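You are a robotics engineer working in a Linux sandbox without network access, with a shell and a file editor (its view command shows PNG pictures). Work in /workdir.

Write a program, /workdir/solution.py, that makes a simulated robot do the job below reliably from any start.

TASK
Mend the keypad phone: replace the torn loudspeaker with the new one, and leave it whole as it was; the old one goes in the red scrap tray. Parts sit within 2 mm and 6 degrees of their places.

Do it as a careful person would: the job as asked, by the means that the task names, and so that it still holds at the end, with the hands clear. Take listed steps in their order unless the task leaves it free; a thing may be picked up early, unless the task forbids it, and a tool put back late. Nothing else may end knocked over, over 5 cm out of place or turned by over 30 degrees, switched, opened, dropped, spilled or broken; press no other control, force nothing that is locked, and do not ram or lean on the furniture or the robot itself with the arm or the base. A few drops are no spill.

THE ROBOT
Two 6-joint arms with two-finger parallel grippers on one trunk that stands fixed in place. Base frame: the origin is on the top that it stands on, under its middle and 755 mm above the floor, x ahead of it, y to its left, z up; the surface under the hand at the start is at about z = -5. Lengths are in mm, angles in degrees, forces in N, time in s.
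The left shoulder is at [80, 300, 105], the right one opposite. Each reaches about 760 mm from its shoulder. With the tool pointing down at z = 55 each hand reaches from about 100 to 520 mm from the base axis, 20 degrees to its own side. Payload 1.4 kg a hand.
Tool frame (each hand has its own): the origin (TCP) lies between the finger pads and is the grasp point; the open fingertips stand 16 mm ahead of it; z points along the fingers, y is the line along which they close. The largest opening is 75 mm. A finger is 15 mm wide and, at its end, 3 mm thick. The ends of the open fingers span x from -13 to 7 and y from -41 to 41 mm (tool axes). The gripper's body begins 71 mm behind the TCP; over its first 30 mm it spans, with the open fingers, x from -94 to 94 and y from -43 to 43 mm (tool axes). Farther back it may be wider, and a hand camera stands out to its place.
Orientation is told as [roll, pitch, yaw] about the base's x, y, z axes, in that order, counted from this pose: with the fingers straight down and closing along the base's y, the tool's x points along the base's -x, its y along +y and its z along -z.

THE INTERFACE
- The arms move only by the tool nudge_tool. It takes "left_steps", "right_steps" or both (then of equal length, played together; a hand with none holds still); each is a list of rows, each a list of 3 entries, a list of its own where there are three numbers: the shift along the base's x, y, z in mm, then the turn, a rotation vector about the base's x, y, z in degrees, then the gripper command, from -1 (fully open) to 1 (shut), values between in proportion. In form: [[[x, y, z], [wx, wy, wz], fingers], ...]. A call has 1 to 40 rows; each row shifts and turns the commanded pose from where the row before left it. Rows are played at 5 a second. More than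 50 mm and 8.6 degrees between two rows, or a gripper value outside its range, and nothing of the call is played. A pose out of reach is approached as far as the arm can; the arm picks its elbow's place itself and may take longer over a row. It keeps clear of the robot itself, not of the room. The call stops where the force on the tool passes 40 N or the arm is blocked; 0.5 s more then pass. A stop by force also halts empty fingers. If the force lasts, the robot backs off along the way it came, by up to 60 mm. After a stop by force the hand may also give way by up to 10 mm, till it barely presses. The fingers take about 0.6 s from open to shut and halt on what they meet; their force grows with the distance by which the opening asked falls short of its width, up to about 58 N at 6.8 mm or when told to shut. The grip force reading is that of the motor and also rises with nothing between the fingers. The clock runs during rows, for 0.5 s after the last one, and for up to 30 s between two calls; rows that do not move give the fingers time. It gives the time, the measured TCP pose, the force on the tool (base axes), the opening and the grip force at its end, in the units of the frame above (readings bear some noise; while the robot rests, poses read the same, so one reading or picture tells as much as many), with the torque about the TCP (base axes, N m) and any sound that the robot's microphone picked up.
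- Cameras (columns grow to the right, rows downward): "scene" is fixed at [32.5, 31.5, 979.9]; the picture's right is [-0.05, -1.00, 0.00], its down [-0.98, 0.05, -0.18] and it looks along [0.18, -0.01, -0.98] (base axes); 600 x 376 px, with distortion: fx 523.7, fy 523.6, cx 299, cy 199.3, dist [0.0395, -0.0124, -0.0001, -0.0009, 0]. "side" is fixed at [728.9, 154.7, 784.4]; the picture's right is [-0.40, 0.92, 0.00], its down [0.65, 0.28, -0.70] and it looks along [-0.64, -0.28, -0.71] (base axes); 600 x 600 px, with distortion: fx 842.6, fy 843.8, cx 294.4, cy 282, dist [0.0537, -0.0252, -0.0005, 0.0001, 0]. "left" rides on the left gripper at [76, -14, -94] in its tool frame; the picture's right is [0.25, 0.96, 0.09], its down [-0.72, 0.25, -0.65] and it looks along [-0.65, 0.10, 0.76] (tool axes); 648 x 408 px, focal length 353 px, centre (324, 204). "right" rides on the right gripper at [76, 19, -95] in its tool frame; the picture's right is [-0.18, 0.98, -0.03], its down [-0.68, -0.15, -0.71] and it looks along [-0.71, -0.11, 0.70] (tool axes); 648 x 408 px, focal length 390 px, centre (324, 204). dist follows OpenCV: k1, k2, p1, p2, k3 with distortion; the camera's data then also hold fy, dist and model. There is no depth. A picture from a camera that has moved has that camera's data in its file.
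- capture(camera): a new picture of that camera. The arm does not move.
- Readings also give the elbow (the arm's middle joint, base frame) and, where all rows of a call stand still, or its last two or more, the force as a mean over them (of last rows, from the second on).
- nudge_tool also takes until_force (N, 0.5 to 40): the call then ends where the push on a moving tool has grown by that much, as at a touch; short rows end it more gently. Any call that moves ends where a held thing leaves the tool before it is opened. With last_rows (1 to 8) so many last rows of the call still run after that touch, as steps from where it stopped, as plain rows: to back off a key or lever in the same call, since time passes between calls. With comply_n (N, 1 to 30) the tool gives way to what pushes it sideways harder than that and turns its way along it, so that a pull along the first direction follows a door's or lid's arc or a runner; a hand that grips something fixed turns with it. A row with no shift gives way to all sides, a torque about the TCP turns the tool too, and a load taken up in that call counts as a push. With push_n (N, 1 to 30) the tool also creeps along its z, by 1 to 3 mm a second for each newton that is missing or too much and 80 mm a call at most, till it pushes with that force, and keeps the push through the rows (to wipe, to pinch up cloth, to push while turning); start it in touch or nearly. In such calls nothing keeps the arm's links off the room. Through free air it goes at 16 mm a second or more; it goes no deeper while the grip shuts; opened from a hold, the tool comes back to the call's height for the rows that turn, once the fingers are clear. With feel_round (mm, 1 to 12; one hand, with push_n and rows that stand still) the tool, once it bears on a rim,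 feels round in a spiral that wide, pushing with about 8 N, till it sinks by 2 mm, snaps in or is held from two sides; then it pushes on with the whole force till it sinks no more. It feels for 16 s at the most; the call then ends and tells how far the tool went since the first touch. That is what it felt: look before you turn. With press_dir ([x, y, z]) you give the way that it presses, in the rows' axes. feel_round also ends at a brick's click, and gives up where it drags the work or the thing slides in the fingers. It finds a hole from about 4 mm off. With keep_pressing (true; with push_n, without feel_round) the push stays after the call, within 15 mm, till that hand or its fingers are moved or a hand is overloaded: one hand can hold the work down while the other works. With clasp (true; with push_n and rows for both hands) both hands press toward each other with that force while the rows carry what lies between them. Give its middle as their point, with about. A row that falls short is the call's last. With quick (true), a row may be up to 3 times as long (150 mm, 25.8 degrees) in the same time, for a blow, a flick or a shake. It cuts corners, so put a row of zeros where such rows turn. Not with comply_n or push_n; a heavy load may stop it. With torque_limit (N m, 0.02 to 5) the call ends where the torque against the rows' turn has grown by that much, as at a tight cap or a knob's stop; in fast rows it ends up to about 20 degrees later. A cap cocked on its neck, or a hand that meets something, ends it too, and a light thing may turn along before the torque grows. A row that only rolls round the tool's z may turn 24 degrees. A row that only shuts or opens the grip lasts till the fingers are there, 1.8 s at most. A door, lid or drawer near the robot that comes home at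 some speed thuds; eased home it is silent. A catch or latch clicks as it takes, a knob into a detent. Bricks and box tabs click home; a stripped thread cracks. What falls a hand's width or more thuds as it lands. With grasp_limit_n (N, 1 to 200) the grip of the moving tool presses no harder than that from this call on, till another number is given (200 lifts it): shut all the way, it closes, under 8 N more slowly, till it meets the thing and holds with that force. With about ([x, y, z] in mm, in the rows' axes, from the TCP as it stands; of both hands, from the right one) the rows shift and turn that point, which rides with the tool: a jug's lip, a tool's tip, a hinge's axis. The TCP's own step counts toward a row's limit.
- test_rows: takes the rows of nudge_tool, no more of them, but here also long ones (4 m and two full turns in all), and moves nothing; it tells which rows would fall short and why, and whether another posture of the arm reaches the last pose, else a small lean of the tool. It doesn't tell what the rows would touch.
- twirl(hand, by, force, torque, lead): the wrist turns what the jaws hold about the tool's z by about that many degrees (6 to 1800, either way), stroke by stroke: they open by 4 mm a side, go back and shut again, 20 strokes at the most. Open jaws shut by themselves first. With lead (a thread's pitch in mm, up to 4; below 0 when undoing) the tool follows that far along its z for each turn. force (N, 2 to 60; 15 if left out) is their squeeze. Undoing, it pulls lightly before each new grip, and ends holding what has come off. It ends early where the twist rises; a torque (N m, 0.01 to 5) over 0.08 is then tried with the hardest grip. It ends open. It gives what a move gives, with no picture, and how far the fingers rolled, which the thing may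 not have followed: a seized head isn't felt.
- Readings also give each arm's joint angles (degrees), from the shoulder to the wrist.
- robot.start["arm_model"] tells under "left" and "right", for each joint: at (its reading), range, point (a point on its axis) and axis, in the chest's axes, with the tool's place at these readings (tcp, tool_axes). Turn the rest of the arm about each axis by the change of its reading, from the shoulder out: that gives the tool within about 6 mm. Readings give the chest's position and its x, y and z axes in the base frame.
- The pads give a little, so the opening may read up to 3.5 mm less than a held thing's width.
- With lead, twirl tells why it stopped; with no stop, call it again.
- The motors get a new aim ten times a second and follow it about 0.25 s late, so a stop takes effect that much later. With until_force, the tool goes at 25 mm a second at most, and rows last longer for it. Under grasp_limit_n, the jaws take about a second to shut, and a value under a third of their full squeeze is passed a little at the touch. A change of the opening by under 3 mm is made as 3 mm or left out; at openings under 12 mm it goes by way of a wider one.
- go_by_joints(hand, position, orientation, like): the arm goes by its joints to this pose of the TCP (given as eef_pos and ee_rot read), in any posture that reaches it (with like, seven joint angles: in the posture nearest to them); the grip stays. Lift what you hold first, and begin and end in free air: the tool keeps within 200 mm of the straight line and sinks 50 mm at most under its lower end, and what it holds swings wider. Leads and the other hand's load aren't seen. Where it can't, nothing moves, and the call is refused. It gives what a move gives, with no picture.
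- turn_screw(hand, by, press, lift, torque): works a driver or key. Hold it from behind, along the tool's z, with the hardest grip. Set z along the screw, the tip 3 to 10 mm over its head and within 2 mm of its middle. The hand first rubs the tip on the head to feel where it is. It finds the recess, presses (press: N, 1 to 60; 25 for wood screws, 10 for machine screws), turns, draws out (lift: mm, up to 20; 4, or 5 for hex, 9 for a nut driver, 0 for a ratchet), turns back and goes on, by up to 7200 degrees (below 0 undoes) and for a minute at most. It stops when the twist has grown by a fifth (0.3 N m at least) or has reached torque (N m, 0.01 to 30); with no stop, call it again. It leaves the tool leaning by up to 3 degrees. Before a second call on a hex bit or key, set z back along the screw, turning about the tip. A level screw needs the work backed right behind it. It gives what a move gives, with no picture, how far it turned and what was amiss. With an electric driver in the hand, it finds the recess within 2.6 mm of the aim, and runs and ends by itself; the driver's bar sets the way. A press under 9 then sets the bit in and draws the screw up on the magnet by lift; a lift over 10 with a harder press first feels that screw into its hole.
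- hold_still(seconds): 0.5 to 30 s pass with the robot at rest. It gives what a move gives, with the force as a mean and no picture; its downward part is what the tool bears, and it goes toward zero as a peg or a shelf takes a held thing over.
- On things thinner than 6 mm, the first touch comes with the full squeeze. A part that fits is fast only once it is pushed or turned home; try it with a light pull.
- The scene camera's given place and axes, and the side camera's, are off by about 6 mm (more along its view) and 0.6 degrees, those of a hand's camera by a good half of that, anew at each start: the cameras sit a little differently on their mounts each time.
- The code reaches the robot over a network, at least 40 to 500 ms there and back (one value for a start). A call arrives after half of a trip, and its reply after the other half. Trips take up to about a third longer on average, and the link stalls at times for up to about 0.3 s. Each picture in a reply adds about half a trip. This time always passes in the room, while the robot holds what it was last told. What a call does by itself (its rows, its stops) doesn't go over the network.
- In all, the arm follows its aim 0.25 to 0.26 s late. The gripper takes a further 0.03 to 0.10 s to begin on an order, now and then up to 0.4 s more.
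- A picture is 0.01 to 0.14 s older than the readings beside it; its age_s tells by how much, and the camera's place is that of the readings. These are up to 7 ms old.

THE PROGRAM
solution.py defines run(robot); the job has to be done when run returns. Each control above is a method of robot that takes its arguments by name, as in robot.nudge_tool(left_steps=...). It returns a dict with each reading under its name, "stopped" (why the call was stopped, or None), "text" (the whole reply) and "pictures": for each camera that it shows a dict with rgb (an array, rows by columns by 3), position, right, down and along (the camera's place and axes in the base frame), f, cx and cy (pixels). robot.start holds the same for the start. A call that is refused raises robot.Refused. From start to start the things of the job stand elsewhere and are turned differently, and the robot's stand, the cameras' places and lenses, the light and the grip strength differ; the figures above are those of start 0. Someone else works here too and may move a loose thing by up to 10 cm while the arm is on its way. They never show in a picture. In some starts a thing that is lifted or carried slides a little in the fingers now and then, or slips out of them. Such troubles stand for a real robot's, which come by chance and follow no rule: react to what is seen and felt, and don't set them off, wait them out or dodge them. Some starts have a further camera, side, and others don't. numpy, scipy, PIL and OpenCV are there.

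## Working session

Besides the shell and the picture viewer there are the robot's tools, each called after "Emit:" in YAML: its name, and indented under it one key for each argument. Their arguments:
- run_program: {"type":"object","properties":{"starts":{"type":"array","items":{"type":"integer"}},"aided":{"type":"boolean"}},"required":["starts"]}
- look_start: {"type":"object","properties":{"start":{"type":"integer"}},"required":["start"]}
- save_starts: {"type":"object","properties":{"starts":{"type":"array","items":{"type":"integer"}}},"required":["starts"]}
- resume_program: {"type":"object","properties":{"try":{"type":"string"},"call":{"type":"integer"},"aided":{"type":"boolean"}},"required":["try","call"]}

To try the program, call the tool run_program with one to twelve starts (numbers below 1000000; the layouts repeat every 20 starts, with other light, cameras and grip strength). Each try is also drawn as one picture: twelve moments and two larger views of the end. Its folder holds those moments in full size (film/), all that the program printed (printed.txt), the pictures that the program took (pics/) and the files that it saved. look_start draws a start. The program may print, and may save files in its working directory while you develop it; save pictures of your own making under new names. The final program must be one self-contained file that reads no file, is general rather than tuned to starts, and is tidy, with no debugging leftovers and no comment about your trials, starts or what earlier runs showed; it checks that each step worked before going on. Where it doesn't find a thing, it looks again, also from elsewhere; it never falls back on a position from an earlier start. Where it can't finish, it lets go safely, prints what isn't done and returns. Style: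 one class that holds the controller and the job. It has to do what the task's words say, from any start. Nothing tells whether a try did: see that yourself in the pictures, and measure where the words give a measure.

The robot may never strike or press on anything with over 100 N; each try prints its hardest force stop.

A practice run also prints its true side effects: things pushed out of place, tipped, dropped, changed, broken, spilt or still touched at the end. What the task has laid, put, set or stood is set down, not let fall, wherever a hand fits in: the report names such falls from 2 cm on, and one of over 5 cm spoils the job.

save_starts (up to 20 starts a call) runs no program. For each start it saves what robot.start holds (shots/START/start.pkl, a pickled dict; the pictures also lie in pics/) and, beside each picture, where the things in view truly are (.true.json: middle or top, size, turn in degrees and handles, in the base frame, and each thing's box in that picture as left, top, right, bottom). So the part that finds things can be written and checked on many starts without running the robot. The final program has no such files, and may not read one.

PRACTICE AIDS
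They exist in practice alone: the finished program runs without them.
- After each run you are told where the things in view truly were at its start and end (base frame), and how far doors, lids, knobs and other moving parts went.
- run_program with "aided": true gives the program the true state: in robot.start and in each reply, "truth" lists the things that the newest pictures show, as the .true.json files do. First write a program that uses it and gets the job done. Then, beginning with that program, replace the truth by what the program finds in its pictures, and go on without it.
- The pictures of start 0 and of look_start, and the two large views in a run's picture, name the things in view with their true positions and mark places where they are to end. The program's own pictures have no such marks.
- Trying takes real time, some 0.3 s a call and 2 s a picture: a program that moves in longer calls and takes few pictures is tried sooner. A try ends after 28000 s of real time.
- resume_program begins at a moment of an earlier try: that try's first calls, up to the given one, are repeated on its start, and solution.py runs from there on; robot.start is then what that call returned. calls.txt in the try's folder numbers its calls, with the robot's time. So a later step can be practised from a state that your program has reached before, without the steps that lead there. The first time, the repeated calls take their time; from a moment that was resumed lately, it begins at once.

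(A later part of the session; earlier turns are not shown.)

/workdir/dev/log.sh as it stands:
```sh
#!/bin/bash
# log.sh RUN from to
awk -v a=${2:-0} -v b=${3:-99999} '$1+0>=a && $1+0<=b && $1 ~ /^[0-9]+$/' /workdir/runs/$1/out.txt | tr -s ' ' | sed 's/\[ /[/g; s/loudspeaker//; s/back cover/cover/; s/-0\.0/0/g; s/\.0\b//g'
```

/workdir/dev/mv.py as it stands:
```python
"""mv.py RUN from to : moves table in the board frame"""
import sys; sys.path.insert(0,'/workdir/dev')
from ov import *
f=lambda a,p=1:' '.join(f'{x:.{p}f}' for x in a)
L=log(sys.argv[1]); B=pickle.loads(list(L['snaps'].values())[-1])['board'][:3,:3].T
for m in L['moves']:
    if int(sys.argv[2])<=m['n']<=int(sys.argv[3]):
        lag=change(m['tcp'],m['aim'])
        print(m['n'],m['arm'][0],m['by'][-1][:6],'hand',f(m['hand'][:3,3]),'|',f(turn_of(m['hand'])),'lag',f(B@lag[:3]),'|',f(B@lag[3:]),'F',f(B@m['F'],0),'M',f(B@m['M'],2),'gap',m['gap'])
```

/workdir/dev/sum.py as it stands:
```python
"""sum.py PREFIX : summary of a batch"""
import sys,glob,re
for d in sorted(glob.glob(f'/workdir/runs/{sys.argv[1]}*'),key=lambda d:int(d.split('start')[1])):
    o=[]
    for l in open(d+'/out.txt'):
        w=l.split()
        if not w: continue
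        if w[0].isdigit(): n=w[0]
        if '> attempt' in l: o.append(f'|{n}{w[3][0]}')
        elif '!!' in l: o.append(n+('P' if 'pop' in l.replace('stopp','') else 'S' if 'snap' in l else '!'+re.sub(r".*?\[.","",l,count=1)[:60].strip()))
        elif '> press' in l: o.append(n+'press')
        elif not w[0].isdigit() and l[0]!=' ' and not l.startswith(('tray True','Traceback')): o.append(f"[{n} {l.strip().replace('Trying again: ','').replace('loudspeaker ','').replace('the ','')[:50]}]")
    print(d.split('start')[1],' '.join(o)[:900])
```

Emit:
run_program:
  starts: [1,3,5,6,7,9,10,11,12,13,14,15]
  aided: true

```text
start 1: the program ran to its end; ended at 430 s after 349 calls; force stops 0; side effects: none; picture: runs/018_start1/film.png
truly, at the start (base frame, mm): new loudspeaker middle [231.0, -162.0, 13.0], turned -87.0 degrees; phone body middle [267.0, -34.0, 22.0], turned -87.0 degrees; back cover middle [267.0, -34.0, 30.0], turned -87.0 degrees; red scrap tray top [327.0, -157.0, 6.0], turned -87.0 degrees; sponge middle [299.0, -281.0, 13.0]; empty yellow-topped sleeve middle [293.0, 274.0, -2.0]; scrap tray middle [327.0, -157.0, 13.0], turned -87.0 degrees; parcel scale tare button middle [544.0, -226.0, 15.0], slid to -0.0 (shut 0.0, open 2.0); bare phone case middle [276.0, 395.0, 2.0], turned -86.0 degrees; print key middle [556.0, 153.0, 79.0], slid to -0.0 (shut 0.0, open 2.0); label printer middle [574.0, 182.0, 37.0], turned -87.0 degrees; sealer time dial middle [369.0, 523.0, 30.0], turned to -45.0 degrees (shut -45.0, open 45.0); label printer lid middle [623.0, 184.0, 83.0], turned to -0.0 degrees (shut 0.0, open 105.0); bare phone case middle [251.0, 490.0, 2.0], turned -88.0 degrees; sealer arm middle [526.0, 530.0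, 148.0], turned to -20.0 degrees (shut -20.0, open 0.0); heat sealer middle [541.0, 443.0, 54.0], turned -87.0 degrees
truly, at the end (base frame, mm): new loudspeaker middle [288.0, -34.0, 28.0], turned -87.0 degrees; phone battery middle [242.0, -36.0, 28.0], turned -87.0 degrees; phone body middle [267.0, -34.0, 22.0], turned -87.0 degrees; speaker shield middle [296.0, -33.0, 29.0], turned -87.0 degrees; back cover middle [267.0, -34.0, 30.0], turned -87.0 degrees; torn loudspeaker middle [333.0, -160.0, 9.0], turned -87.0 degrees; red scrap tray top [327.0, -157.0, 6.0], turned -87.0 degrees; sponge middle [299.0, -281.0, 13.0]; empty yellow-topped sleeve middle [293.0, 274.0, -2.0]; scrap tray middle [327.0, -157.0, 13.0], turned -87.0 degrees; parcel scale tare button middle [544.0, -226.0, 15.0], slid to -0.0 (shut 0.0, open 2.0); bare phone case middle [276.0, 395.0, 2.0], turned -86.0 degrees; print key middle [556.0, 153.0, 79.0], slid to -0.0 (shut 0.0, open 2.0); label printer middle [574.0, 182.0, 37.0], turned -87.0 degrees; sealer time dial middle [369.0, 523.0, 30.0], turned to -45.0 degrees (shut -45.0, open 45.0); label printer lid middle [623.0, 184.0, 83.0], turned to -0.0 degrees (shut 0.0, open 105.0)
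truly, parts that move: parcel scale tare button slides from 0 (shut) to 2 (open) mm: -0 at the start, -0 to -0 on the way, -0 at the end; print key slides from 0 (shut) to 2 (open) mm: -0 at the start, -0 to -0 on the way, -0 at the end; sealer time dial turns from -45 (shut) to 45 (open) degrees: -45 at the start, -45 to -45 on the way, -45 at the end; label printer lid turns from 0 (shut) to 105 (open) degrees: -0 at the start, -0 to -0 on the way, -0 at the end; sealer arm turns from -20 (shut) to 0 (open) degrees: -20 at the start, -20 to -20 on the way, -20 at the end; curing lamp start key slides from 0 (shut) to 2 (open) mm: -0 at the start, -0 to -0 on the way, -0 at the end; curing lamp drawer slides from 0 (shut) to 175 (open) mm: 0 at the start, 0 to 0 on the way, 0 at the end
tray True [  63.0 -136.5   11.0]
DONE 
calls 349 looks 83 sim 429.7 real 425 clicks 2

start 3: the program ran to its end; ended at 355 s after 359 calls; force stops 0; side effects: none; picture: runs/018_start3/film.png
truly, at the start (base frame, mm): new loudspeaker middle [219.0, -122.0, 8.0], turned -83.0 degrees; phone body middle [246.0, 11.0, 17.0], turned -83.0 degrees; back cover middle [246.0, 11.0, 25.0], turned -83.0 degrees; red scrap tray top [316.0, -110.0, 1.0], turned -83.0 degrees; print key middle [522.0, 225.0, 74.0], slid to -0.0 (shut 0.0, open 2.0); sponge middle [298.0, -228.0, 7.0]; label printer middle [538.0, 255.0, 32.0], turned -83.0 degrees; empty yellow-topped sleeve middle [251.0, 326.0, -7.0]; label printer lid middle [586.0, 261.0, 77.0], turned to -0.0 degrees (shut 0.0, open 105.0); label roll middle [586.0, 261.0, 38.0], turned -83.0 degrees; parcel scale tare button middle [548.0, -192.0, 10.0], slid to -0.0 (shut 0.0, open 2.0); scrap tray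 middle [316.0, -110.0, 8.0], turned -83.0 degrees; curing lamp drawer middle [538.0, 73.0, 4.0], slid to 0.0 (shut 0.0, open 175.0); curing lamp start key middle [513.0, 38.0, 54.0], slid to -0.0 (shut 0.0, open 2.0); curing lamp middle [573.0, 78.0, 22.0], turned -83.0 degrees; label printer cord middle [673.0, 307.0, 7.0]
truly, at the end (base frame, mm): new loudspeaker middle [266.0, 13.0, 23.0], turned -83.0 degrees; phone body middle [246.0, 11.0, 17.0], turned -83.0 degrees; back cover middle [246.0, 11.0, 25.0], turned -83.0 degrees; torn loudspeaker middle [320.0, -112.0, 4.0], turned -86.0 degrees; red scrap tray top [316.0, -110.0, 1.0], turned -83.0 degrees; print key middle [522.0, 225.0, 74.0], slid to -0.0 (shut 0.0, open 2.0); sponge middle [298.0, -228.0, 7.0]; label printer middle [538.0, 255.0, 32.0], turned -83.0 degrees; empty yellow-topped sleeve middle [251.0, 326.0, -7.0]; label printer lid middle [586.0, 261.0, 77.0], turned to -0.0 degrees (shut 0.0, open 105.0); parcel scale tare button middle [548.0, -192.0, 10.0], slid to -0.0 (shut 0.0, open 2.0); scrap tray middle [316.0, -110.0, 8.0], turned -83.0 degrees; curing lamp drawer middle [538.0, 73.0, 4.0], slid to 0.0 (shut 0.0, open 175.0); curing lamp start key middle [513.0, 38.0, 54.0], slid to -0.0 (shut 0.0, open 2.0); curing lamp middle [573.0, 78.0, 22.0], turned -83.0 degrees; label printer cord middle [673.0, 307.0, 7.0]
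truly, parts that move: print key slides from 0 (shut) to 2 (open) mm: -0 at the start, -0 to -0 on the way, -0 at the end; label printer lid turns from 0 (shut) to 105 (open) degrees: -0 at the start, -0 to -0 on the way, -0 at the end; parcel scale tare button slides from 0 (shut) to 2 (open) mm: -0 at the start, -0 to -0 on the way, -0 at the end; curing lamp drawer slides from 0 (shut) to 175 (open) mm: 0 at the start, 0 to 0 on the way, 0 at the end; curing lamp start key slides from 0 (shut) to 2 (open) mm: -0 at the start, -0 to -0 on the way, -0 at the end
tray True [  61.5 -136.5   11.0]
DONE 
calls 359 looks 80 sim 354.6 real 365 clicks 2

start 5: the program ran to its end; ended at 322 s after 362 calls; force stops 0; side effects: none; picture: runs/018_start5/film.png
truly, at the start (base frame, mm): new loudspeaker middle [197.0, -198.0, 9.0], turned -96.0 degrees; phone body middle [257.0, -70.0, 20.0], turned -96.0 degrees; back cover middle [257.0, -70.0, 27.0], turned -96.0 degrees; red scrap tray top [299.0, -209.0, 2.0], turned -96.0 degrees; bare phone case middle [318.0, 339.0, -2.0], turned -92.0 degrees; empty yellow-topped sleeve middle [328.0, 212.0, -6.0]; parcel scale tare button middle [495.0, -369.0, 11.0], slid to -0.0 (shut 0.0, open 2.0); scrap tray middle [299.0, -209.0, 9.0], turned -96.0 degrees; sealer time dial middle [442.0, 446.0, 26.0], turned to -45.0 degrees (shut -45.0, open 45.0); sponge middle [249.0, -337.0, 8.0]; bare phone case middle [296.0, 441.0, -2.0], turned -96.0 degrees; curing lamp start key middle [518.0, -127.0, 55.0], slid to -0.0 (shut 0.0, open 2.0); parcel scale middle [589.0, -328.0, 1.0], turned -99.0 degrees; sealer arm middle [598.0, 429.0, 144.0], turned to -20.0 degrees (shut -20.0, open 0.0);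 heat sealer middle [599.0, 341.0, 50.0], turned -96.0 degrees; bare phone case middle [338.0, 528.0, -2.0], turned -93.0 degrees
truly, at the end (base frame, mm): new loudspeaker middle [279.0, -73.0, 26.0], turned -96.0 degrees; phone body middle [257.0, -70.0, 20.0], turned -96.0 degrees; speaker shield middle [287.0, -73.0, 27.0], turned -96.0 degrees; back cover middle [257.0, -70.0, 27.0], turned -96.0 degrees; torn loudspeaker middle [305.0, -212.0, 6.0], turned -96.0 degrees; red scrap tray top [299.0, -208.0, 2.0], turned -96.0 degrees; bare phone case middle [318.0, 339.0, -2.0], turned -92.0 degrees; empty yellow-topped sleeve middle [328.0, 212.0, -6.0]; parcel scale tare button middle [495.0, -369.0, 11.0], slid to -0.0 (shut 0.0, open 2.0); scrap tray middle [299.0, -208.0, 9.0], turned -96.0 degrees; sealer time dial middle [442.0, 446.0, 26.0], turned to -45.0 degrees (shut -45.0, open 45.0); sponge middle [249.0, -337.0, 8.0]; bare phone case middle [296.0, 441.0, -2.0], turned -96.0 degrees; curing lamp start key middle [518.0, -127.0, 55.0], slid to -0.0 (shut 0.0, open 2.0); parcel scale middle [589.0, -328.0, 1.0], turned -99.0 degrees; sealer arm middle [598.0, 429.0, 144.0], turned to -20.0 degrees (shut -20.0, open 0.0)
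truly, parts that move: parcel scale tare button slides from 0 (shut) to 2 (open) mm: -0 at the start, -0 to -0 on the way, -0 at the end; sealer time dial turns from -45 (shut) to 45 (open) degrees: -45 at the start, -45 to -45 on the way, -45 at the end; curing lamp start key slides from 0 (shut) to 2 (open) mm: -0 at the start, -0 to -0 on the way, -0 at the end; sealer arm turns from -20 (shut) to 0 (open) degrees: -20 at the start, -20 to -20 on the way, -20 at the end; print key slides from 0 (shut) to 2 (open) mm: -0 at the start, -0 to -0 on the way, -0 at the end; curing lamp drawer slides from 0 (shut) to 175 (open) mm: 0 at the start, 0 to 0 on the way, 0 at the end; label printer lid turns from 0 (shut) to 105 (open) degrees: -0 at the start, -0 to -0 on the way, -0 at the end
tray True [  61.5 -136.5   11.0]
DONE 
calls 362 looks 90 sim 321.9 real 350 clicks 2

start 6: the program ran to its end; ended at 296 s after 308 calls; force stops 0; side effects: none; picture: runs/018_start6/film.png
truly, at the start (base frame, mm): new loudspeaker middle [179.0, -139.0, 19.0], turned -85.0 degrees; phone body middle [216.0, 11.0, 30.0], turned -85.0 degrees; back cover middle [216.0, 11.0, 38.0], turned -85.0 degrees; red scrap tray top [290.0, -129.0, 10.0], turned -85.0 degrees; print key middle [504.0, 191.0, 82.0], slid to -0.0 (shut 0.0, open 2.0); label printer middle [520.0, 220.0, 41.0], turned -85.0 degrees; sponge middle [263.0, -253.0, 16.0]; label printer lid middle [569.0, 225.0, 86.0], turned to -0.0 degrees (shut 0.0, open 105.0); empty yellow-topped sleeve middle [236.0, 302.0, 1.0]; label roll middle [569.0, 225.0, 46.0], turned -85.0 degrees; parcel scale tare button middle [505.0, -165.0, 19.0], slid to -0.0 (shut 0.0, open 2.0); scrap tray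 middle [290.0, -129.0, 18.0], turned -85.0 degrees; bare phone case middle [191.0, 411.0, 5.0], turned -92.0 degrees; parcel scale middle [606.0, -180.0, 9.0], turned -131.0 degrees; label printer cord middle [658.0, 268.0, 16.0]; heat sealer middle [477.0, 480.0, 57.0], turned -85.0 degrees
truly, at the end (base frame, mm): new loudspeaker middle [240.0, 13.0, 36.0], turned -85.0 degrees; phone body middle [216.0, 11.0, 30.0], turned -85.0 degrees; back cover middle [216.0, 11.0, 38.0], turned -85.0 degrees; torn loudspeaker middle [294.0, -131.0, 14.0], turned -85.0 degrees; red scrap tray top [290.0, -129.0, 10.0], turned -85.0 degrees; print key middle [504.0, 191.0, 82.0], slid to -0.0 (shut 0.0, open 2.0); label printer middle [520.0, 220.0, 41.0], turned -85.0 degrees; sponge middle [263.0, -253.0, 16.0]; label printer lid middle [569.0, 225.0, 86.0], turned to -0.0 degrees (shut 0.0, open 105.0); label roll middle [569.0, 225.0, 46.0], turned -85.0 degrees; empty yellow-topped sleeve middle [236.0, 302.0, 1.0]; parcel scale tare button middle [505.0, -165.0, 19.0], slid to -0.0 (shut 0.0, open 2.0); scrap tray middle [290.0, -129.0, 18.0], turned -85.0 degrees; parcel scale middle [606.0, -180.0, 9.0], turned -131.0 degrees; bare phone case middle [191.0, 411.0, 5.0], turned -92.0 degrees; heat sealer middle [477.0, 480.0, 57.0], turned -85.0 degrees
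truly, parts that move: print key slides from 0 (shut) to 2 (open) mm: -0 at the start, -0 to -0 on the way, -0 at the end; label printer lid turns from 0 (shut) to 105 (open) degrees: -0 at the start, -0 to -0 on the way, -0 at the end; parcel scale tare button slides from 0 (shut) to 2 (open) mm: -0 at the start, -0 to -0 on the way, -0 at the end; sealer arm turns from -20 (shut) to 0 (open) degrees: -20 at the start, -20 to -20 on the way, -20 at the end; curing lamp start key slides from 0 (shut) to 2 (open) mm: -0 at the start, -0 to -0 on the way, -0 at the end; curing lamp drawer slides from 0 (shut) to 175 (open) mm: 0 at the start, 0 to 0 on the way, 0 at the end
tray True [  60.0 -136.5   11.0]
DONE 
calls 308 looks 74 sim 296.2 real 322 clicks 2

start 7: the program ran to its end; ended at 342 s after 334 calls; force stops 0; side effects: none; picture: runs/018_start7/film.png
truly, at the start (base frame, mm): new loudspeaker middle [215.0, -137.0, 12.0], turned -88.0 degrees; phone body middle [252.0, -9.0, 21.0], turned -88.0 degrees; back cover middle [252.0, -9.0, 29.0], turned -88.0 degrees; red scrap tray top [311.0, -133.0, 5.0], turned -88.0 degrees; parcel scale tare button middle [471.0, -276.0, 15.0], slid to -0.0 (shut 0.0, open 2.0); empty yellow-topped sleeve middle [285.0, 297.0, -3.0]; sponge middle [257.0, -257.0, 12.0]; bare phone case middle [291.0, 415.0, 1.0], turned -84.0 degrees; print key middle [541.0, 160.0, 78.0], slid to -0.0 (shut 0.0, open 2.0); parcel scale middle [558.0, -222.0, 5.0], turned -91.0 degrees; scrap tray middle [311.0, -133.0, 12.0], turned -88.0 degrees; label printer middle [560.0, 188.0, 37.0], turned -91.0 degrees; label printer lid middle [609.0, 187.0, 82.0], turned to -0.0 degrees (shut 0.0, open 105.0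); sealer arm middle [534.0, 538.0, 148.0], turned to -20.0 degrees (shut -20.0, open 0.0); heat sealer middle [544.0, 451.0, 53.0], turned -91.0 degrees; curing lamp start key middle [506.0, -23.0, 58.0], slid to -0.0 (shut 0.0, open 2.0)
truly, at the end (base frame, mm): new loudspeaker middle [273.0, -9.0, 27.0], turned -88.0 degrees; phone body middle [252.0, -9.0, 21.0], turned -88.0 degrees; back cover middle [252.0, -9.0, 29.0], turned -87.0 degrees; torn loudspeaker middle [316.0, -135.0, 8.0], turned -84.0 degrees; red scrap tray top [311.0, -133.0, 5.0], turned -88.0 degrees; parcel scale tare button middle [471.0, -276.0, 15.0], slid to -0.0 (shut 0.0, open 2.0); empty yellow-topped sleeve middle [285.0, 297.0, -3.0]; sponge middle [257.0, -257.0, 12.0]; bare phone case middle [291.0, 415.0, 1.0], turned -84.0 degrees; print key middle [541.0, 160.0, 78.0], slid to -0.0 (shut 0.0, open 2.0); parcel scale middle [558.0, -222.0, 5.0], turned -91.0 degrees; scrap tray middle [311.0, -133.0, 12.0], turned -88.0 degrees; label printer middle [560.0, 188.0, 37.0], turned -91.0 degrees; label printer lid middle [609.0, 187.0, 82.0], turned to -0.0 degrees (shut 0.0, open 105.0); heat sealer middle [544.0, 451.0, 53.0], turned -91.0 degrees; curing lamp start key middle [506.0, -23.0, 58.0], slid to -0.0 (shut 0.0, open 2.0)
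truly, parts that move: parcel scale tare button slides from 0 (shut) to 2 (open) mm: -0 at the start, -0 to -0 on the way, -0 at the end; print key slides from 0 (shut) to 2 (open) mm: -0 at the start, -0 to -0 on the way, -0 at the end; label printer lid turns from 0 (shut) to 105 (open) degrees: -0 at the start, -0 to -0 on the way, -0 at the end; sealer arm turns from -20 (shut) to 0 (open) degrees: -20 at the start, -20 to -20 on the way, -20 at the end; curing lamp start key slides from 0 (shut) to 2 (open) mm: -0 at the start, -0 to -0 on the way, -0 at the end; curing lamp drawer slides from 0 (shut) to 175 (open) mm: 0 at the start, 0 to 0 on the way, 0 at the end
tray True [  61.5 -136.5   11.0]
DONE 
calls 334 looks 66 sim 341.9 real 360 clicks 2

start 9: the program ran to its end; ended at 404 s after 380 calls; force stops 0; side effects: none; picture: runs/018_start9/film.png
truly, at the start (base frame, mm): new loudspeaker middle [173.0, -134.0, 9.0], turned -92.0 degrees; phone body middle [221.0, -11.0, 18.0], turned -92.0 degrees; back cover middle [221.0, -11.0, 26.0], turned -92.0 degrees; red scrap tray top [269.0, -138.0, 2.0], turned -92.0 degrees; parcel scale tare button middle [495.0, -347.0, 12.0], slid to -0.0 (shut 0.0, open 2.0); empty yellow-topped sleeve middle [275.0, 269.0, -6.0]; parcel scale middle [534.0, -252.0, 2.0], turned -55.0 degrees; bare phone case middle [260.0, 395.0, -2.0], turned -90.0 degrees; sponge middle [212.0, -283.0, 9.0]; print key middle [521.0, 116.0, 75.0], slid to -0.0 (shut 0.0, open 2.0); sealer time dial middle [381.0, 506.0, 27.0], turned to -45.0 degrees (shut -45.0, open 45.0); scrap tray middle [269.0, -138.0, 10.0], turned -92.0 degrees; label printer middle [542.0, 143.0, 34.0], turned -94.0 degrees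; sealer arm middle [538.0, 494.0, 145.0], turned to -20.0 degrees (shut -20.0, open 0.0); curing lamp start key middle [475.0, -65.0, 55.0], slid to -0.0 (shut 0.0, open 2.0); label printer lid middle [591.0, 139.0, 79.0], turned to -0.0 degrees (shut 0.0, open 105.0)
truly, at the end (base frame, mm): new loudspeaker middle [242.0, -11.0, 24.0], turned -92.0 degrees; phone battery middle [196.0, -9.0, 24.0], turned -92.0 degrees; phone body middle [221.0, -11.0, 18.0], turned -92.0 degrees; speaker shield middle [249.0, -12.0, 25.0], turned -93.0 degrees; back cover middle [221.0, -11.0, 26.0], turned -92.0 degrees; torn loudspeaker middle [272.0, -141.0, 6.0], turned -91.0 degrees; red scrap tray top [269.0, -138.0, 2.0], turned -92.0 degrees; parcel scale tare button middle [495.0, -347.0, 12.0], slid to -0.0 (shut 0.0, open 2.0); empty yellow-topped sleeve middle [275.0, 269.0, -6.0]; parcel scale middle [534.0, -252.0, 2.0], turned -55.0 degrees; bare phone case middle [260.0, 395.0, -2.0], turned -90.0 degrees; sponge middle [212.0, -283.0, 9.0]; print key middle [521.0, 116.0, 75.0], slid to -0.0 (shut 0.0, open 2.0); scrap tray middle [269.0, -138.0, 10.0], turned -92.0 degrees; label printer middle [542.0, 143.0, 34.0], turned -94.0 degrees; sealer arm middle [538.0, 494.0, 145.0], turned to -20.0 degrees (shut -20.0, open 0.0)
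truly, parts that move: parcel scale tare button slides from 0 (shut) to 2 (open) mm: -0 at the start, -0 to -0 on the way, -0 at the end; print key slides from 0 (shut) to 2 (open) mm: -0 at the start, -0 to -0 on the way, -0 at the end; sealer time dial turns from -45 (shut) to 45 (open) degrees: -45 at the start, -45 to -45 on the way, -45 at the end; sealer arm turns from -20 (shut) to 0 (open) degrees: -20 at the start, -20 to -20 on the way, -20 at the end; curing lamp start key slides from 0 (shut) to 2 (open) mm: -0 at the start, -0 to -0 on the way, -0 at the end; label printer lid turns from 0 (shut) to 105 (open) degrees: -0 at the start, -0 to -0 on the way, -0 at the end; curing lamp drawer slides from 0 (shut) to 175 (open) mm: 0 at the start, 0 to 0 on the way, 0 at the end
tray True [  63.0 -136.5   11.0]
DONE 
calls 380 looks 91 sim 403.8 real 411 clicks 2

start 10: the program ran to its end; ended at 367 s after 353 calls; force stops 0; side effects: none; picture: runs/018_start10/film.png
truly, at the start (base frame, mm): new loudspeaker middle [245.0, -207.0, 11.0], turned -89.0 degrees; phone body middle [289.0, -73.0, 22.0], turned -89.0 degrees; back cover middle [289.0, -73.0, 29.0], turned -89.0 degrees; red scrap tray top [348.0, -206.0, 4.0], turned -89.0 degrees; sponge middle [314.0, -340.0, 10.0]; scrap tray middle [348.0, -206.0, 10.0], turned -89.0 degrees; empty yellow-topped sleeve middle [325.0, 216.0, -4.0]; bare phone case middle [299.0, 340.0, 0.0], turned -85.0 degrees; sealer time dial middle [409.0, 462.0, 28.0], turned to -45.0 degrees (shut -45.0, open 45.0); bare phone case middle [298.0, 435.0, 0.0], turned -91.0 degrees; sealer arm middle [567.0, 464.0, 146.0], turned to -20.0 degrees (shut -20.0, open 0.0); parcel scale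 tare button middle [607.0, -385.0, 13.0], slid to -0.0 (shut 0.0, open 2.0); heat sealer middle [579.0, 377.0, 52.0], turned -89.0 degrees; curing lamp start key middle [555.0, -98.0, 57.0], slid to -0.0 (shut 0.0, open 2.0); repair board middle [331.0, -72.0, 7.0], turned -89.0 degrees; bare phone case middle [297.0, 530.0, 0.0], turned -86.0 degrees
truly, at the end (base frame, mm): new loudspeaker middle [310.0, -73.0, 27.0], turned -90.0 degrees; phone body middle [289.0, -73.0, 22.0], turned -89.0 degrees; speaker shield middle [319.0, -72.0, 29.0], turned -89.0 degrees; back cover middle [289.0, -73.0, 29.0], turned -89.0 degrees; torn loudspeaker middle [353.0, -205.0, 7.0], turned -89.0 degrees; red scrap tray top [347.0, -205.0, 4.0], turned -89.0 degrees; sponge middle [314.0, -340.0, 10.0]; scrap tray middle [347.0, -205.0, 10.0], turned -89.0 degrees; bare phone case middle [299.0, 340.0, 0.0], turned -85.0 degrees; empty yellow-topped sleeve middle [325.0, 216.0, -4.0]; sealer time dial middle [409.0, 462.0, 28.0], turned to -45.0 degrees (shut -45.0, open 45.0); bare phone case middle [298.0, 435.0, 0.0], turned -91.0 degrees; sealer arm middle [567.0, 464.0, 146.0], turned to -20.0 degrees (shut -20.0, open 0.0); heat sealer middle [579.0, 377.0, 52.0], turned -89.0 degrees; parcel scale tare button middle [607.0, -385.0, 13.0], slid to -0.0 (shut 0.0, open 2.0); curing lamp start key middle [555.0, -98.0, 57.0], slid to -0.0 (shut 0.0, open 2.0)
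truly, parts that move: sealer time dial turns from -45 (shut) to 45 (open) degrees: -45 at the start, -45 to -45 on the way, -45 at the end; sealer arm turns from -20 (shut) to 0 (open) degrees: -20 at the start, -20 to -20 on the way, -20 at the end; parcel scale tare button slides from 0 (shut) to 2 (open) mm: -0 at the start, -0 to -0 on the way, -0 at the end; curing lamp start key slides from 0 (shut) to 2 (open) mm: -0 at the start, -0 to -0 on the way, -0 at the end; print key slides from 0 (shut) to 2 (open) mm: -0 at the start, -0 to -0 on the way, -0 at the end; curing lamp drawer slides from 0 (shut) to 175 (open) mm: 0 at the start, 0 to 0 on the way, 0 at the end; label printer lid turns from 0 (shut) to 105 (open) degrees: -0 at the start, -0 to -0 on the way, -0 at the end
tray True [  61.5 -135.0   11.0]
DONE 
calls 353 looks 81 sim 366.7 real 374 clicks 2

start 11: the program ran to its end; ended at 441 s after 394 calls; force stops 0; side effects: none; picture: runs/018_start11/film.png
truly, at the start (base frame, mm): new loudspeaker middle [169.0, -208.0, 12.0], turned -90.0 degrees; phone body middle [219.0, -63.0, 23.0], turned -90.0 degrees; back cover middle [219.0, -63.0, 31.0], turned -90.0 degrees; red scrap tray top [280.0, -209.0, 3.0], turned -90.0 degrees; scrap tray middle [280.0, -209.0, 10.0], turned -90.0 degrees; empty yellow-topped sleeve middle [265.0, 225.0, -6.0]; sponge middle [242.0, -330.0, 9.0]; parcel scale middle [576.0, -287.0, 2.0], turned -35.0 degrees; heat sealer middle [521.0, 381.0, 50.0], turned -90.0 degrees; parcel scale tare button middle [572.0, -389.0, 12.0], slid to -0.0 (shut 0.0, open 2.0); curing lamp start key middle [489.0, -93.0, 55.0], slid to -0.0 (shut 0.0, open 2.0); print key middle [521.0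, 91.0, 75.0], slid to -0.0 (shut 0.0, open 2.0); label printer middle [541.0, 119.0, 34.0], turned -90.0 degrees; label printer lid middle [590.0, 118.0, 79.0], turned to -0.0 degrees (shut 0.0, open 105.0); label roll middle [590.0, 118.0, 39.0], turned -90.0 degrees; curing lamp drawer middle [518.0, -61.0, 6.0], slid to 0.0 (shut 0.0, open 175.0)
truly, at the end (base frame, mm): new loudspeaker middle [243.0, -62.0, 29.0], turned -90.0 degrees; phone battery middle [190.0, -63.0, 30.0], turned -90.0 degrees; phone body middle [219.0, -63.0, 23.0], turned -90.0 degrees; speaker shield middle [252.0, -63.0, 31.0], turned -90.0 degrees; back cover middle [219.0, -63.0, 31.0], turned -90.0 degrees; torn loudspeaker middle [285.0, -207.0, 7.0], turned -89.0 degrees; red scrap tray top [280.0, -204.0, 3.0], turned -90.0 degrees; scrap tray middle [280.0, -204.0, 10.0], turned -90.0 degrees; empty yellow-topped sleeve middle [265.0, 225.0, -6.0]; sponge middle [242.0, -330.0, 9.0]; bare phone case middle [241.0, 350.0, -2.0], turned -86.0 degrees; parcel scale middle [576.0, -287.0, 2.0], turned -35.0 degrees; heat sealer middle [521.0, 381.0, 50.0], turned -90.0 degrees; parcel scale tare button middle [572.0, -389.0, 12.0], slid to -0.0 (shut 0.0, open 2.0); curing lamp start key middle [489.0, -93.0, 55.0], slid to -0.0 (shut 0.0, open 2.0); print key middle [521.0, 91.0, 75.0], slid to -0.0 (shut 0.0, open 2.0)
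truly, parts that move: parcel scale tare button slides from 0 (shut) to 2 (open) mm: -0 at the start, -0 to -0 on the way, -0 at the end; curing lamp start key slides from 0 (shut) to 2 (open) mm: -0 at the start, -0 to -0 on the way, -0 at the end; print key slides from 0 (shut) to 2 (open) mm: -0 at the start, -0 to -0 on the way, -0 at the end; label printer lid turns from 0 (shut) to 105 (open) degrees: -0 at the start, -0 to -0 on the way, -0 at the end; curing lamp drawer slides from 0 (shut) to 175 (open) mm: 0 at the start, 0 to 0 on the way, 0 at the end
Trying again: the phone came out of its holder
tray True [  60.0 -136.5   11.0]
DONE 
calls 394 looks 90 sim 441.0 real 427 clicks 3

start 12: the program ran to its end; ended at 365 s after 381 calls; force stops 0; side effects: none; picture: runs/018_start12/film.png
truly, at the start (base frame, mm): new loudspeaker middle [258.0, -128.0, 10.0], turned -80.0 degrees; phone body middle [279.0, 7.0, 20.0], turned -80.0 degrees; back cover middle [279.0, 7.0, 28.0], turned -80.0 degrees; red scrap tray top [355.0, -111.0, 4.0], turned -80.0 degrees; sponge middle [311.0, -255.0, 10.0]; empty yellow-topped sleeve middle [271.0, 299.0, -5.0]; parcel scale tare button middle [526.0, -247.0, 13.0], slid to -0.0 (shut 0.0, open 2.0); print key middle [542.0, 194.0, 76.0], slid to -0.0 (shut 0.0, open 2.0); label printer middle [558.0, 224.0, 35.0], turned -84.0 degrees; bare phone case middle [247.0, 414.0, -1.0], turned -85.0 degrees; label printer lid middle [606.0, 229.0, 80.0], turned to -0.0 degrees (shut 0.0, open 105.0); scrap tray middle [355.0, -111.0, 11.0], turned -80.0 degrees; label roll middle [606.0, 229.0, 40.0], turned -84.0 degrees; parcel scale middle [605.0, -183.0, 3.0], turned -84.0 degrees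; sealer time dial middle [332.0, 552.0, 28.0], turned to -45.0 degrees (shut -45.0, open 45.0); sealer arm middle [489.0, 569.0, 146.0], turned to -20.0 degrees (shut -20.0, open 0.0)
truly, at the end (base frame, mm): new loudspeaker middle [248.0, -75.0, 3.0], turned -94.0 degrees; phone battery middle [253.0, 2.0, 26.0], turned -80.0 degrees; phone body middle [279.0, 6.0, 20.0], turned -80.0 degrees; speaker shield middle [227.0, 82.0, 4.0], turned -80.0 degrees; back cover middle [318.0, 106.0, 6.0], turned -80.0 degrees; torn loudspeaker middle [364.0, -117.0, 7.0], turned -91.0 degrees; red scrap tray top [356.0, -112.0, 4.0], turned -81.0 degrees; repair board middle [318.0, 13.0, 6.0], turned -80.0 degrees; scrap tray middle [356.0, -112.0, 11.0], turned -81.0 degrees; empty yellow-topped sleeve middle [271.0, 299.0, -5.0]; print key middle [542.0, 194.0, 76.0], slid to -0.0 (shut 0.0, open 2.0); label printer middle [558.0, 224.0, 35.0], turned -84.0 degrees; sponge middle [311.0, -255.0, 10.0]; label printer lid middle [606.0, 229.0, 80.0], turned to -0.0 degrees (shut 0.0, open 105.0); bare phone case middle [247.0, 414.0, -1.0], turned -85.0 degrees; label roll middle [606.0, 229.0, 40.0], turned -84.0 degrees
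truly, parts that move: parcel scale tare button slides from 0 (shut) to 2 (open) mm: -0 at the start, -0 to -0 on the way, -0 at the end; print key slides from 0 (shut) to 2 (open) mm: -0 at the start, -0 to -0 on the way, -0 at the end; label printer lid turns from 0 (shut) to 105 (open) degrees: -0 at the start, -0 to -0 on the way, -0 at the end; sealer time dial turns from -45 (shut) to 45 (open) degrees: -45 at the start, -45 to -45 on the way, -45 at the end; sealer arm turns from -20 (shut) to 0 (open) degrees: -20 at the start, -20 to -20 on the way, -20 at the end; curing lamp start key slides from 0 (shut) to 2 (open) mm: -0 at the start, -0 to -0 on the way, -0 at the end; curing lamp drawer slides from 0 (shut) to 175 (open) mm: 0 at the start, 0 to 0 on the way, 0 at the end
Trying again: the new loudspeaker slipped from the fingers
Trying again: the new loudspeaker slipped from the fingers
Trying again: the new loudspeaker slipped from the fingers
Trying again: the new loudspeaker slipped from the fingers
Trying again: the new loudspeaker slipped from the fingers
Trying again: the new loudspeaker slipped from the fingers
Trying again: the new loudspeaker slipped from the fingers
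Traceback (most recent call last):
sol.Trouble: the new loudspeaker does not go to its place 
calls 381 looks 66 sim 365.1 real 340 clicks 0

start 13: the program ran to its end; ended at 393 s after 331 calls; force stops 0; side effects: none; picture: runs/018_start13/film.png
truly, at the start (base frame, mm): new loudspeaker middle [222.0, -158.0, 15.0], turned -87.0 degrees; phone body middle [262.0, -13.0, 26.0], turned -87.0 degrees; back cover middle [262.0, -13.0, 34.0], turned -87.0 degrees; red scrap tray top [331.0, -152.0, 6.0], turned -87.0 degrees; sponge middle [301.0, -278.0, 12.0]; empty yellow-topped sleeve middle [289.0, 277.0, -2.0]; scrap tray middle [331.0, -152.0, 13.0], turned -87.0 degrees; bare phone case middle [255.0, 382.0, 2.0], turned -85.0 degrees; parcel scale tare button middle [536.0, -193.0, 15.0], slid to -0.0 (shut 0.0, open 2.0); print key middle [553.0, 159.0, 79.0], slid to -0.0 (shut 0.0, open 2.0); label printer middle [571.0, 188.0, 37.0], turned -87.0 degrees; sealer time dial middle [362.0, 527.0, 30.0], turned to -45.0 degrees (shut -45.0, open 45.0); label printer lid middle [620.0, 191.0, 82.0], turned to -0.0 degrees (shut 0.0, open 105.0); bare phone case middle [252.0, 496.0, 2.0], turned -89.0 degrees; sealer arm middle [519.0, 536.0, 148.0], turned to -20.0 degrees (shut -20.0, open 0.0); parcel scale middle [634.0, -221.0, 5.0], turned -139.0 degrees
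truly, at the end (base frame, mm): new loudspeaker middle [286.0, -11.0, 32.0], turned -87.0 degrees; phone body middle [262.0, -13.0, 26.0], turned -87.0 degrees; back cover middle [262.0, -13.0, 34.0], turned -87.0 degrees; torn loudspeaker middle [336.0, -155.0, 10.0], turned -87.0 degrees; red scrap tray top [331.0, -153.0, 6.0], turned -87.0 degrees; sponge middle [301.0, -278.0, 12.0]; empty yellow-topped sleeve middle [289.0, 277.0, -2.0]; scrap tray middle [331.0, -153.0, 13.0], turned -87.0 degrees; bare phone case middle [255.0, 382.0, 2.0], turned -85.0 degrees; parcel scale tare button middle [536.0, -193.0, 15.0], slid to -0.0 (shut 0.0, open 2.0); print key middle [553.0, 159.0, 79.0], slid to -0.0 (shut 0.0, open 2.0); label printer middle [571.0, 188.0, 37.0], turned -87.0 degrees; sealer time dial middle [362.0, 527.0, 30.0], turned to -45.0 degrees (shut -45.0, open 45.0); label printer lid middle [620.0, 191.0, 82.0], turned to -0.0 degrees (shut 0.0, open 105.0); sealer arm middle [519.0, 536.0, 148.0], turned to -20.0 degrees (shut -20.0, open 0.0); bare phone case middle [252.0, 496.0, 2.0], turned -89.0 degrees
truly, parts that move: parcel scale tare button slides from 0 (shut) to 2 (open) mm: -0 at the start, -0 to -0 on the way, -0 at the end; print key slides from 0 (shut) to 2 (open) mm: -0 at the start, -0 to -0 on the way, -0 at the end; sealer time dial turns from -45 (shut) to 45 (open) degrees: -45 at the start, -45 to -45 on the way, -45 at the end; label printer lid turns from 0 (shut) to 105 (open) degrees: -0 at the start, -0 to -0 on the way, -0 at the end; sealer arm turns from -20 (shut) to 0 (open) degrees: -20 at the start, -20 to -20 on the way, -20 at the end; curing lamp start key slides from 0 (shut) to 2 (open) mm: -0 at the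 start, -0 to -0 on the way, -0 at the end; curing lamp drawer slides from 0 (shut) to 175 (open) mm: 0 at the start, 0 to 0 on the way, 0 at the end
tray True [  60.0 -136.5   11.0]
DONE 
calls 331 looks 84 sim 393.2 real 390 clicks 2

start 14: the program ran to its end; ended at 352 s after 364 calls; force stops 0; side effects: none; picture: runs/018_start14/film.png
truly, at the start (base frame, mm): new loudspeaker middle [230.0, -103.0, 12.0], turned -85.0 degrees; phone body middle [262.0, 30.0, 22.0], turned -85.0 degrees; back cover middle [262.0, 30.0, 29.0], turned -85.0 degrees; red scrap tray top [328.0, -94.0, 5.0], turned -85.0 degrees; parcel scale tare button middle [498.0, -238.0, 14.0], slid to -0.0 (shut 0.0, open 2.0); sponge middle [283.0, -235.0, 11.0]; print key middle [536.0, 202.0, 78.0], slid to -0.0 (shut 0.0, open 2.0); empty yellow-topped sleeve middle [271.0, 320.0, -3.0]; label printer middle [553.0, 231.0, 36.0], turned -87.0 degrees; label printer lid middle [602.0, 234.0, 81.0], turned to -0.0 degrees (shut 0.0, open 105.0); label roll middle [602.0, 234.0, 42.0], turned -87.0 degrees; bare phone case middle [232.0, 423.0, 1.0], turned -87.0 degrees; scrap tray middle [328.0, -94.0, 11.0], turned -85.0 degrees; parcel scale middle [580.0, -178.0, 4.0], turned -87.0 degrees; packed phone case middle [635.0, 385.0, 44.0], turned -87.0 degrees; sealer time dial middle [344.0, 570.0, 29.0], turned to -45.0 degrees (shut -45.0, open 45.0)
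truly, at the end (base frame, mm): new loudspeaker middle [282.0, 31.0, 28.0], turned -85.0 degrees; phone body middle [262.0, 30.0, 22.0], turned -85.0 degrees; back cover middle [262.0, 30.0, 29.0], turned -85.0 degrees; torn loudspeaker middle [333.0, -97.0, 8.0], turned -85.0 degrees; red scrap tray top [328.0, -94.0, 5.0], turned -85.0 degrees; parcel scale tare button middle [498.0, -238.0, 14.0], slid to -0.0 (shut 0.0, open 2.0); sponge middle [283.0, -235.0, 11.0]; print key middle [536.0, 202.0, 78.0], slid to -0.0 (shut 0.0, open 2.0); empty yellow-topped sleeve middle [271.0, 320.0, -3.0]; label printer middle [553.0, 231.0, 36.0], turned -87.0 degrees; label printer lid middle [602.0, 234.0, 81.0], turned to -0.0 degrees (shut 0.0, open 105.0); label roll middle [602.0, 234.0, 42.0], turned -87.0 degrees; bare phone case middle [232.0, 423.0, 1.0], turned -87.0 degrees; scrap tray middle [328.0, -94.0, 11.0], turned -85.0 degrees; parcel scale middle [580.0, -178.0, 4.0], turned -87.0 degrees; packed phone case middle [635.0, 385.0, 44.0], turned -87.0 degrees
truly, parts that move: parcel scale tare button slides from 0 (shut) to 2 (open) mm: -0 at the start, -0 to -0 on the way, -0 at the end; print key slides from 0 (shut) to 2 (open) mm: -0 at the start, -0 to -0 on the way, -0 at the end; label printer lid turns from 0 (shut) to 105 (open) degrees: -0 at the start, -0 to -0 on the way, -0 at the end; sealer time dial turns from -45 (shut) to 45 (open) degrees: -45 at the start, -45 to -45 on the way, -45 at the end; curing lamp start key slides from 0 (shut) to 2 (open) mm: -0 at the start, -0 to -0 on the way, -0 at the end; curing lamp drawer slides from 0 (shut) to 175 (open) mm: 0 at the start, 0 to 0 on the way, 0 at the end
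tray True [  61.5 -136.5   11.0]
DONE 
calls 364 looks 86 sim 352.0 real 383 clicks 2

start 15: the program ran to its end; ended at 322 s after 325 calls; force stops 0; side effects: none; picture: runs/018_start15/film.png
truly, at the start (base frame, mm): new loudspeaker middle [198.0, -115.0, 13.0], turned -91.0 degrees; phone body middle [247.0, 21.0, 23.0], turned -91.0 degrees; back cover middle [247.0, 21.0, 32.0], turned -91.0 degrees; red scrap tray top [302.0, -117.0, 5.0], turned -91.0 degrees; parcel scale tare button middle [496.0, -231.0, 14.0], slid to -0.0 (shut 0.0, open 2.0); print key middle [521.0, 189.0, 78.0], slid to -0.0 (shut 0.0, open 2.0); sponge middle [267.0, -247.0, 12.0]; empty yellow-topped sleeve middle [256.0, 308.0, -3.0]; label printer middle [538.0, 218.0, 36.0], turned -87.0 degrees; label printer lid middle [587.0, 221.0, 82.0], turned to -0.0 degrees (shut 0.0, open 105.0); label roll middle [587.0, 221.0, 42.0], turned -87.0 degrees; scrap tray middle [302.0, -117.0, 12.0], turned -91.0 degrees; parcel scale middle [570.0, -160.0, 4.0], turned -79.0 degrees; bare phone case middle [203.0, 436.0, 1.0], turned -93.0 degrees; sealer arm middle [488.0, 566.0, 147.0], turned to -20.0 degrees (shut -20.0, open 0.0); heat sealer middle [503.0, 479.0, 53.0], turned -87.0 degrees
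truly, at the end (base frame, mm): new loudspeaker middle [269.0, 20.0, 30.0], turned -91.0 degrees; phone body middle [247.0, 21.0, 23.0], turned -91.0 degrees; back cover middle [247.0, 21.0, 32.0], turned -91.0 degrees; torn loudspeaker middle [305.0, -118.0, 9.0], turned -91.0 degrees; red scrap tray top [302.0, -117.0, 5.0], turned -91.0 degrees; parcel scale tare button middle [496.0, -231.0, 14.0], slid to -0.0 (shut 0.0, open 2.0); print key middle [521.0, 189.0, 78.0], slid to -0.0 (shut 0.0, open 2.0); sponge middle [267.0, -247.0, 12.0]; empty yellow-topped sleeve middle [256.0, 308.0, -3.0]; label printer middle [538.0, 218.0, 36.0], turned -87.0 degrees; label printer lid middle [587.0, 221.0, 82.0], turned to -0.0 degrees (shut 0.0, open 105.0); label roll middle [587.0, 221.0, 42.0], turned -87.0 degrees; scrap tray middle [302.0, -117.0, 12.0], turned -91.0 degrees; parcel scale middle [570.0, -160.0, 4.0], turned -79.0 degrees; bare phone case middle [203.0, 436.0, 1.0], turned -93.0 degrees; sealer arm middle [488.0, 566.0, 147.0], turned to -20.0 degrees (shut -20.0, open 0.0)
truly, parts that move: parcel scale tare button slides from 0 (shut) to 2 (open) mm: -0 at the start, -0 to -0 on the way, -0 at the end; print key slides from 0 (shut) to 2 (open) mm: -0 at the start, -0 to -0 on the way, -0 at the end; label printer lid turns from 0 (shut) to 105 (open) degrees: -0 at the start, -0 to -0 on the way, -0 at the end; sealer arm turns from -20 (shut) to 0 (open) degrees: -20 at the start, -20 to -20 on the way, -20 at the end; curing lamp start key slides from 0 (shut) to 2 (open) mm: -0 at the start, -0 to -0 on the way, -0 at the end; curing lamp drawer slides from 0 (shut) to 175 (open) mm: 0 at the start, 0 to 0 on the way, 0 at the end
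tray True [  60.0 -136.5   11.0]
DONE 
calls 325 looks 75 sim 321.8 real 351 clicks 2
```

```bash
cd /workdir && cp dev/sol.py dev/sol_018.py && python3 dev/sum.py 018 | cut -c1-330
```

```text
1 |42b 65P |89s 108P |132t |174n |223s 285S |292b 341S [347 DONE]
3 |42b 70P |91s 114P |135t |194n |251s 291S |298b 350S [356 DONE]
5 |44b 66P |89s 108P |132t |173n |237s 307S |313b 352S [358 DONE]
6 |41b 60P |83s 103P |125t |163n |196s 243S |249b 301S [306 DONE]
7 |37b 58P |79s 102P |126t |172n |218s 265S |274b 323S [331 DONE]
9 |41b 62P |85s 110P |133t |183n |234s 322S |328b 370S [377 DONE]
10 |43b 65P |90s 112P |136t |169n |205s 275S |282b 342S [350 DONE]
11 |41b 65P 108S [108 phone came out of its holder] 135P |157s 175P |197t |235n |272s 330S |336b 384S [390 DONE]
12 |37b 58P |82s 103P |126t |169n [194 new slipped from fingers] [219 new slipped from fingers] [239 new slipped from fingers] [271 new slipped from fingers] [296 new slipped from fingers] [335 new slipped from fingers] [357 new slipped from fingers] [375 new slipped from fingers] [375 sol.Trouble: new does not go to its place]
13 |39b 63P |85s 99P |120t |158n |208s 257S |263b 322S [328 DONE]
14 |40b 64P |85s 109P |133t |188n |237s 290S |296b 355S [361 DONE]
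15 |41b 62P |84s 107P |130t |174n |213s 266S |272b 318S [323 DONE]
```

```bash
cd /workdir && dev/log.sh 018_start12 150 219 | grep -v look | cut -c1-110; python3 dev/mv.py 018_start12 188 193 | cut -c1-60,100-; python3 dev/mv.py 018_start12 215 218| cut -c1-60,100-;  dev/log.sh 018_start11 65 80 | grep see | cut -c1-80; RAW=1 python3 dev/ov.py 018_start 12:194,12:219,11:71,11:235 1 2
```

```text
 150 see torn  1.00 [20.2 0.5 49.6 -0.6 -8.6 0] inhand [-1.7 0.6 5.7 -0.5 -8.6 -0.1]
 153 see torn  0.71 None 
 153 see torn  0.74 [19.3 -136.4 50.8 -2.8 -6.8 -0.2] inhand [-2.1 0.5 7.1 -2.9 -15.8 -0.5]
 154 > carry torn  t=150.3
 156 see torn  0.71 None 
 156 see torn  0.72 [19.5 -136.6 51 -3.5 -5.4 -0.2] inhand [-2.8 0.6 8 -3.6 -14.2 -0.5]
 158 see torn  0.58 None 
 158 see torn  0.65 [73.8 -156.6 48.1 0 -6.5 0] inhand [-2.5 0.5 7.5 -5.2 -14.7 -0.6]
 158 > lay torn  t=153.4
 167 > find torn  t=163.2
 169 see torn  0.68 [75.5 -157.8 14.9 -3.1 -8.5 -0.2] inhand [8.4 1.4 -36.2 -3.3 -8.4 -0.2]
 169 > attempt new  t=164.8
 169 > find new  t=164.8
 171 see new  1.00 [-46.6 -146.5 18.6 -2.4 -9.9 -0.2] inhand [8.5 -8.3 -32.8 -1.8 -9.6 1]
 171 > pick new  t=167
 175 see new  1.00 [-47.3 -148.2 15.5 -2.8 -9.9 -0.2] inhand [-2.6 -0.8 -10.9 -2.6 -9.9 -2.8]
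 182 see new  0.92 [-47.5 -148.1 16.5 -2.7 -8.7 -0.2] inhand [-3.2 0.6 6.4 -2.7 -9.4 -0.8]
 190 see new  0.91 [-45.6 -145.8 20.1 0.2 -6.1 0] inhand [2.1 0.5 6.6 0.3 -7.2 0]
 194 > let_go new  t=188.4
 198 > find new  t=192.2
 200 see new  1.00 [-47.3 -137.3 21.4 -2.7 -9 -0.2] inhand [7.2 5.3 -29.1 -2.8 -7.6 -0.4]
 200 > pick new  t=193.7
 205 see new  1.00 [-46.5 -136.7 19.7 -2.8 -8.6 -0.2] inhand [-2 1.2 -7.9 -3 -8.7 -0.3]
 211 see new  0.90 [-46.9 -134.8 20.8 -1.9 -9 -0.1] inhand [-3.2 0.6 5.4 -1.1 -9.1 0.6]
 215 see new  0.89 [-47.5 -133 21.8 -3.9 -8.9 -0.3] inhand [-1.2 0.6 6 -2.6 -8.7 0.5]
 219 > let_go new  t=211.9
188 r move hand -47.0 -147.9 11.7 | -0.2 0.2 0.1 lag 0.4 2.1-0.02 0.04 gap 28.9
189 r shut hand -46.9 -147.8 11.8 | -0.2 0.2 0.1 lag 0.4 2.0.03 0.04 gap 21.8
191 r open_t hand -47.9 -146.3 13.6 | -0.1 1.1 0.0 lag 0.4 20 -0.01 0.01 gap 28.9
192 r move hand -46.3 -145.4 15.6 | -0.0 0.3 0.2 lag 1.0 1.80.04 0.06 gap 28.9
193 r shut hand -46.5 -146.0 15.9 | -0.0 0.0 -0.0 lag 1.2 2.0.03 0.01 gap 0.0
216 r open_t hand -47.4 -134.9 15.9 | -1.2 -0.1 -1.0 lag 1.62 0.02 -0.03 gap 29.6
217 r move hand -47.7 -132.5 17.2 | 0.1 0.1 0.2 lag 0.9 1.5 01 -0.02 gap 29.6
218 r shut hand -49.0 -132.5 18.1 | 0.4 0.1 0.3 lag 2.0 1.6 0 0.00 gap 0.0
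 68 see cover 1.00 [0.5 -3.7 54.2 -1.1 0.2 0.1] inhand [0.3 -0.1 7.6 -0.4 0.1 0]
 70 see cover 0.99 [17 60.2 55.8 0.2 0.6 0.1] inhand [0.3 -0.2 7.6 -0.4 0.1 0]
 71 see shield 0.10 None 
 73 see cover 0.98 [16.1 59.8 56.3 0.2 0.6 0.1] inhand [0.3 -0.2 7.6 -0.4 0.1 0]
 75 see cover 0.98 [57.1 95.8 56.2 0.1 0.1 0] inhand [0.3 -0.1 7.5 -0.5 -0.1 -0.
 76 see shield 0.22 None 
 78 see cover 0.97 [57.3 96 56.2 0.1 0.2 0] inhand [0.3 -0.1 7.5 -0.5 -0.1 0]
 80 see cover 1.00 [3.1 -0.2 53.5 -0.1 -0.2 0.1] inhand [0.3 -0.1 7.6 -0.4 0.1 0
```

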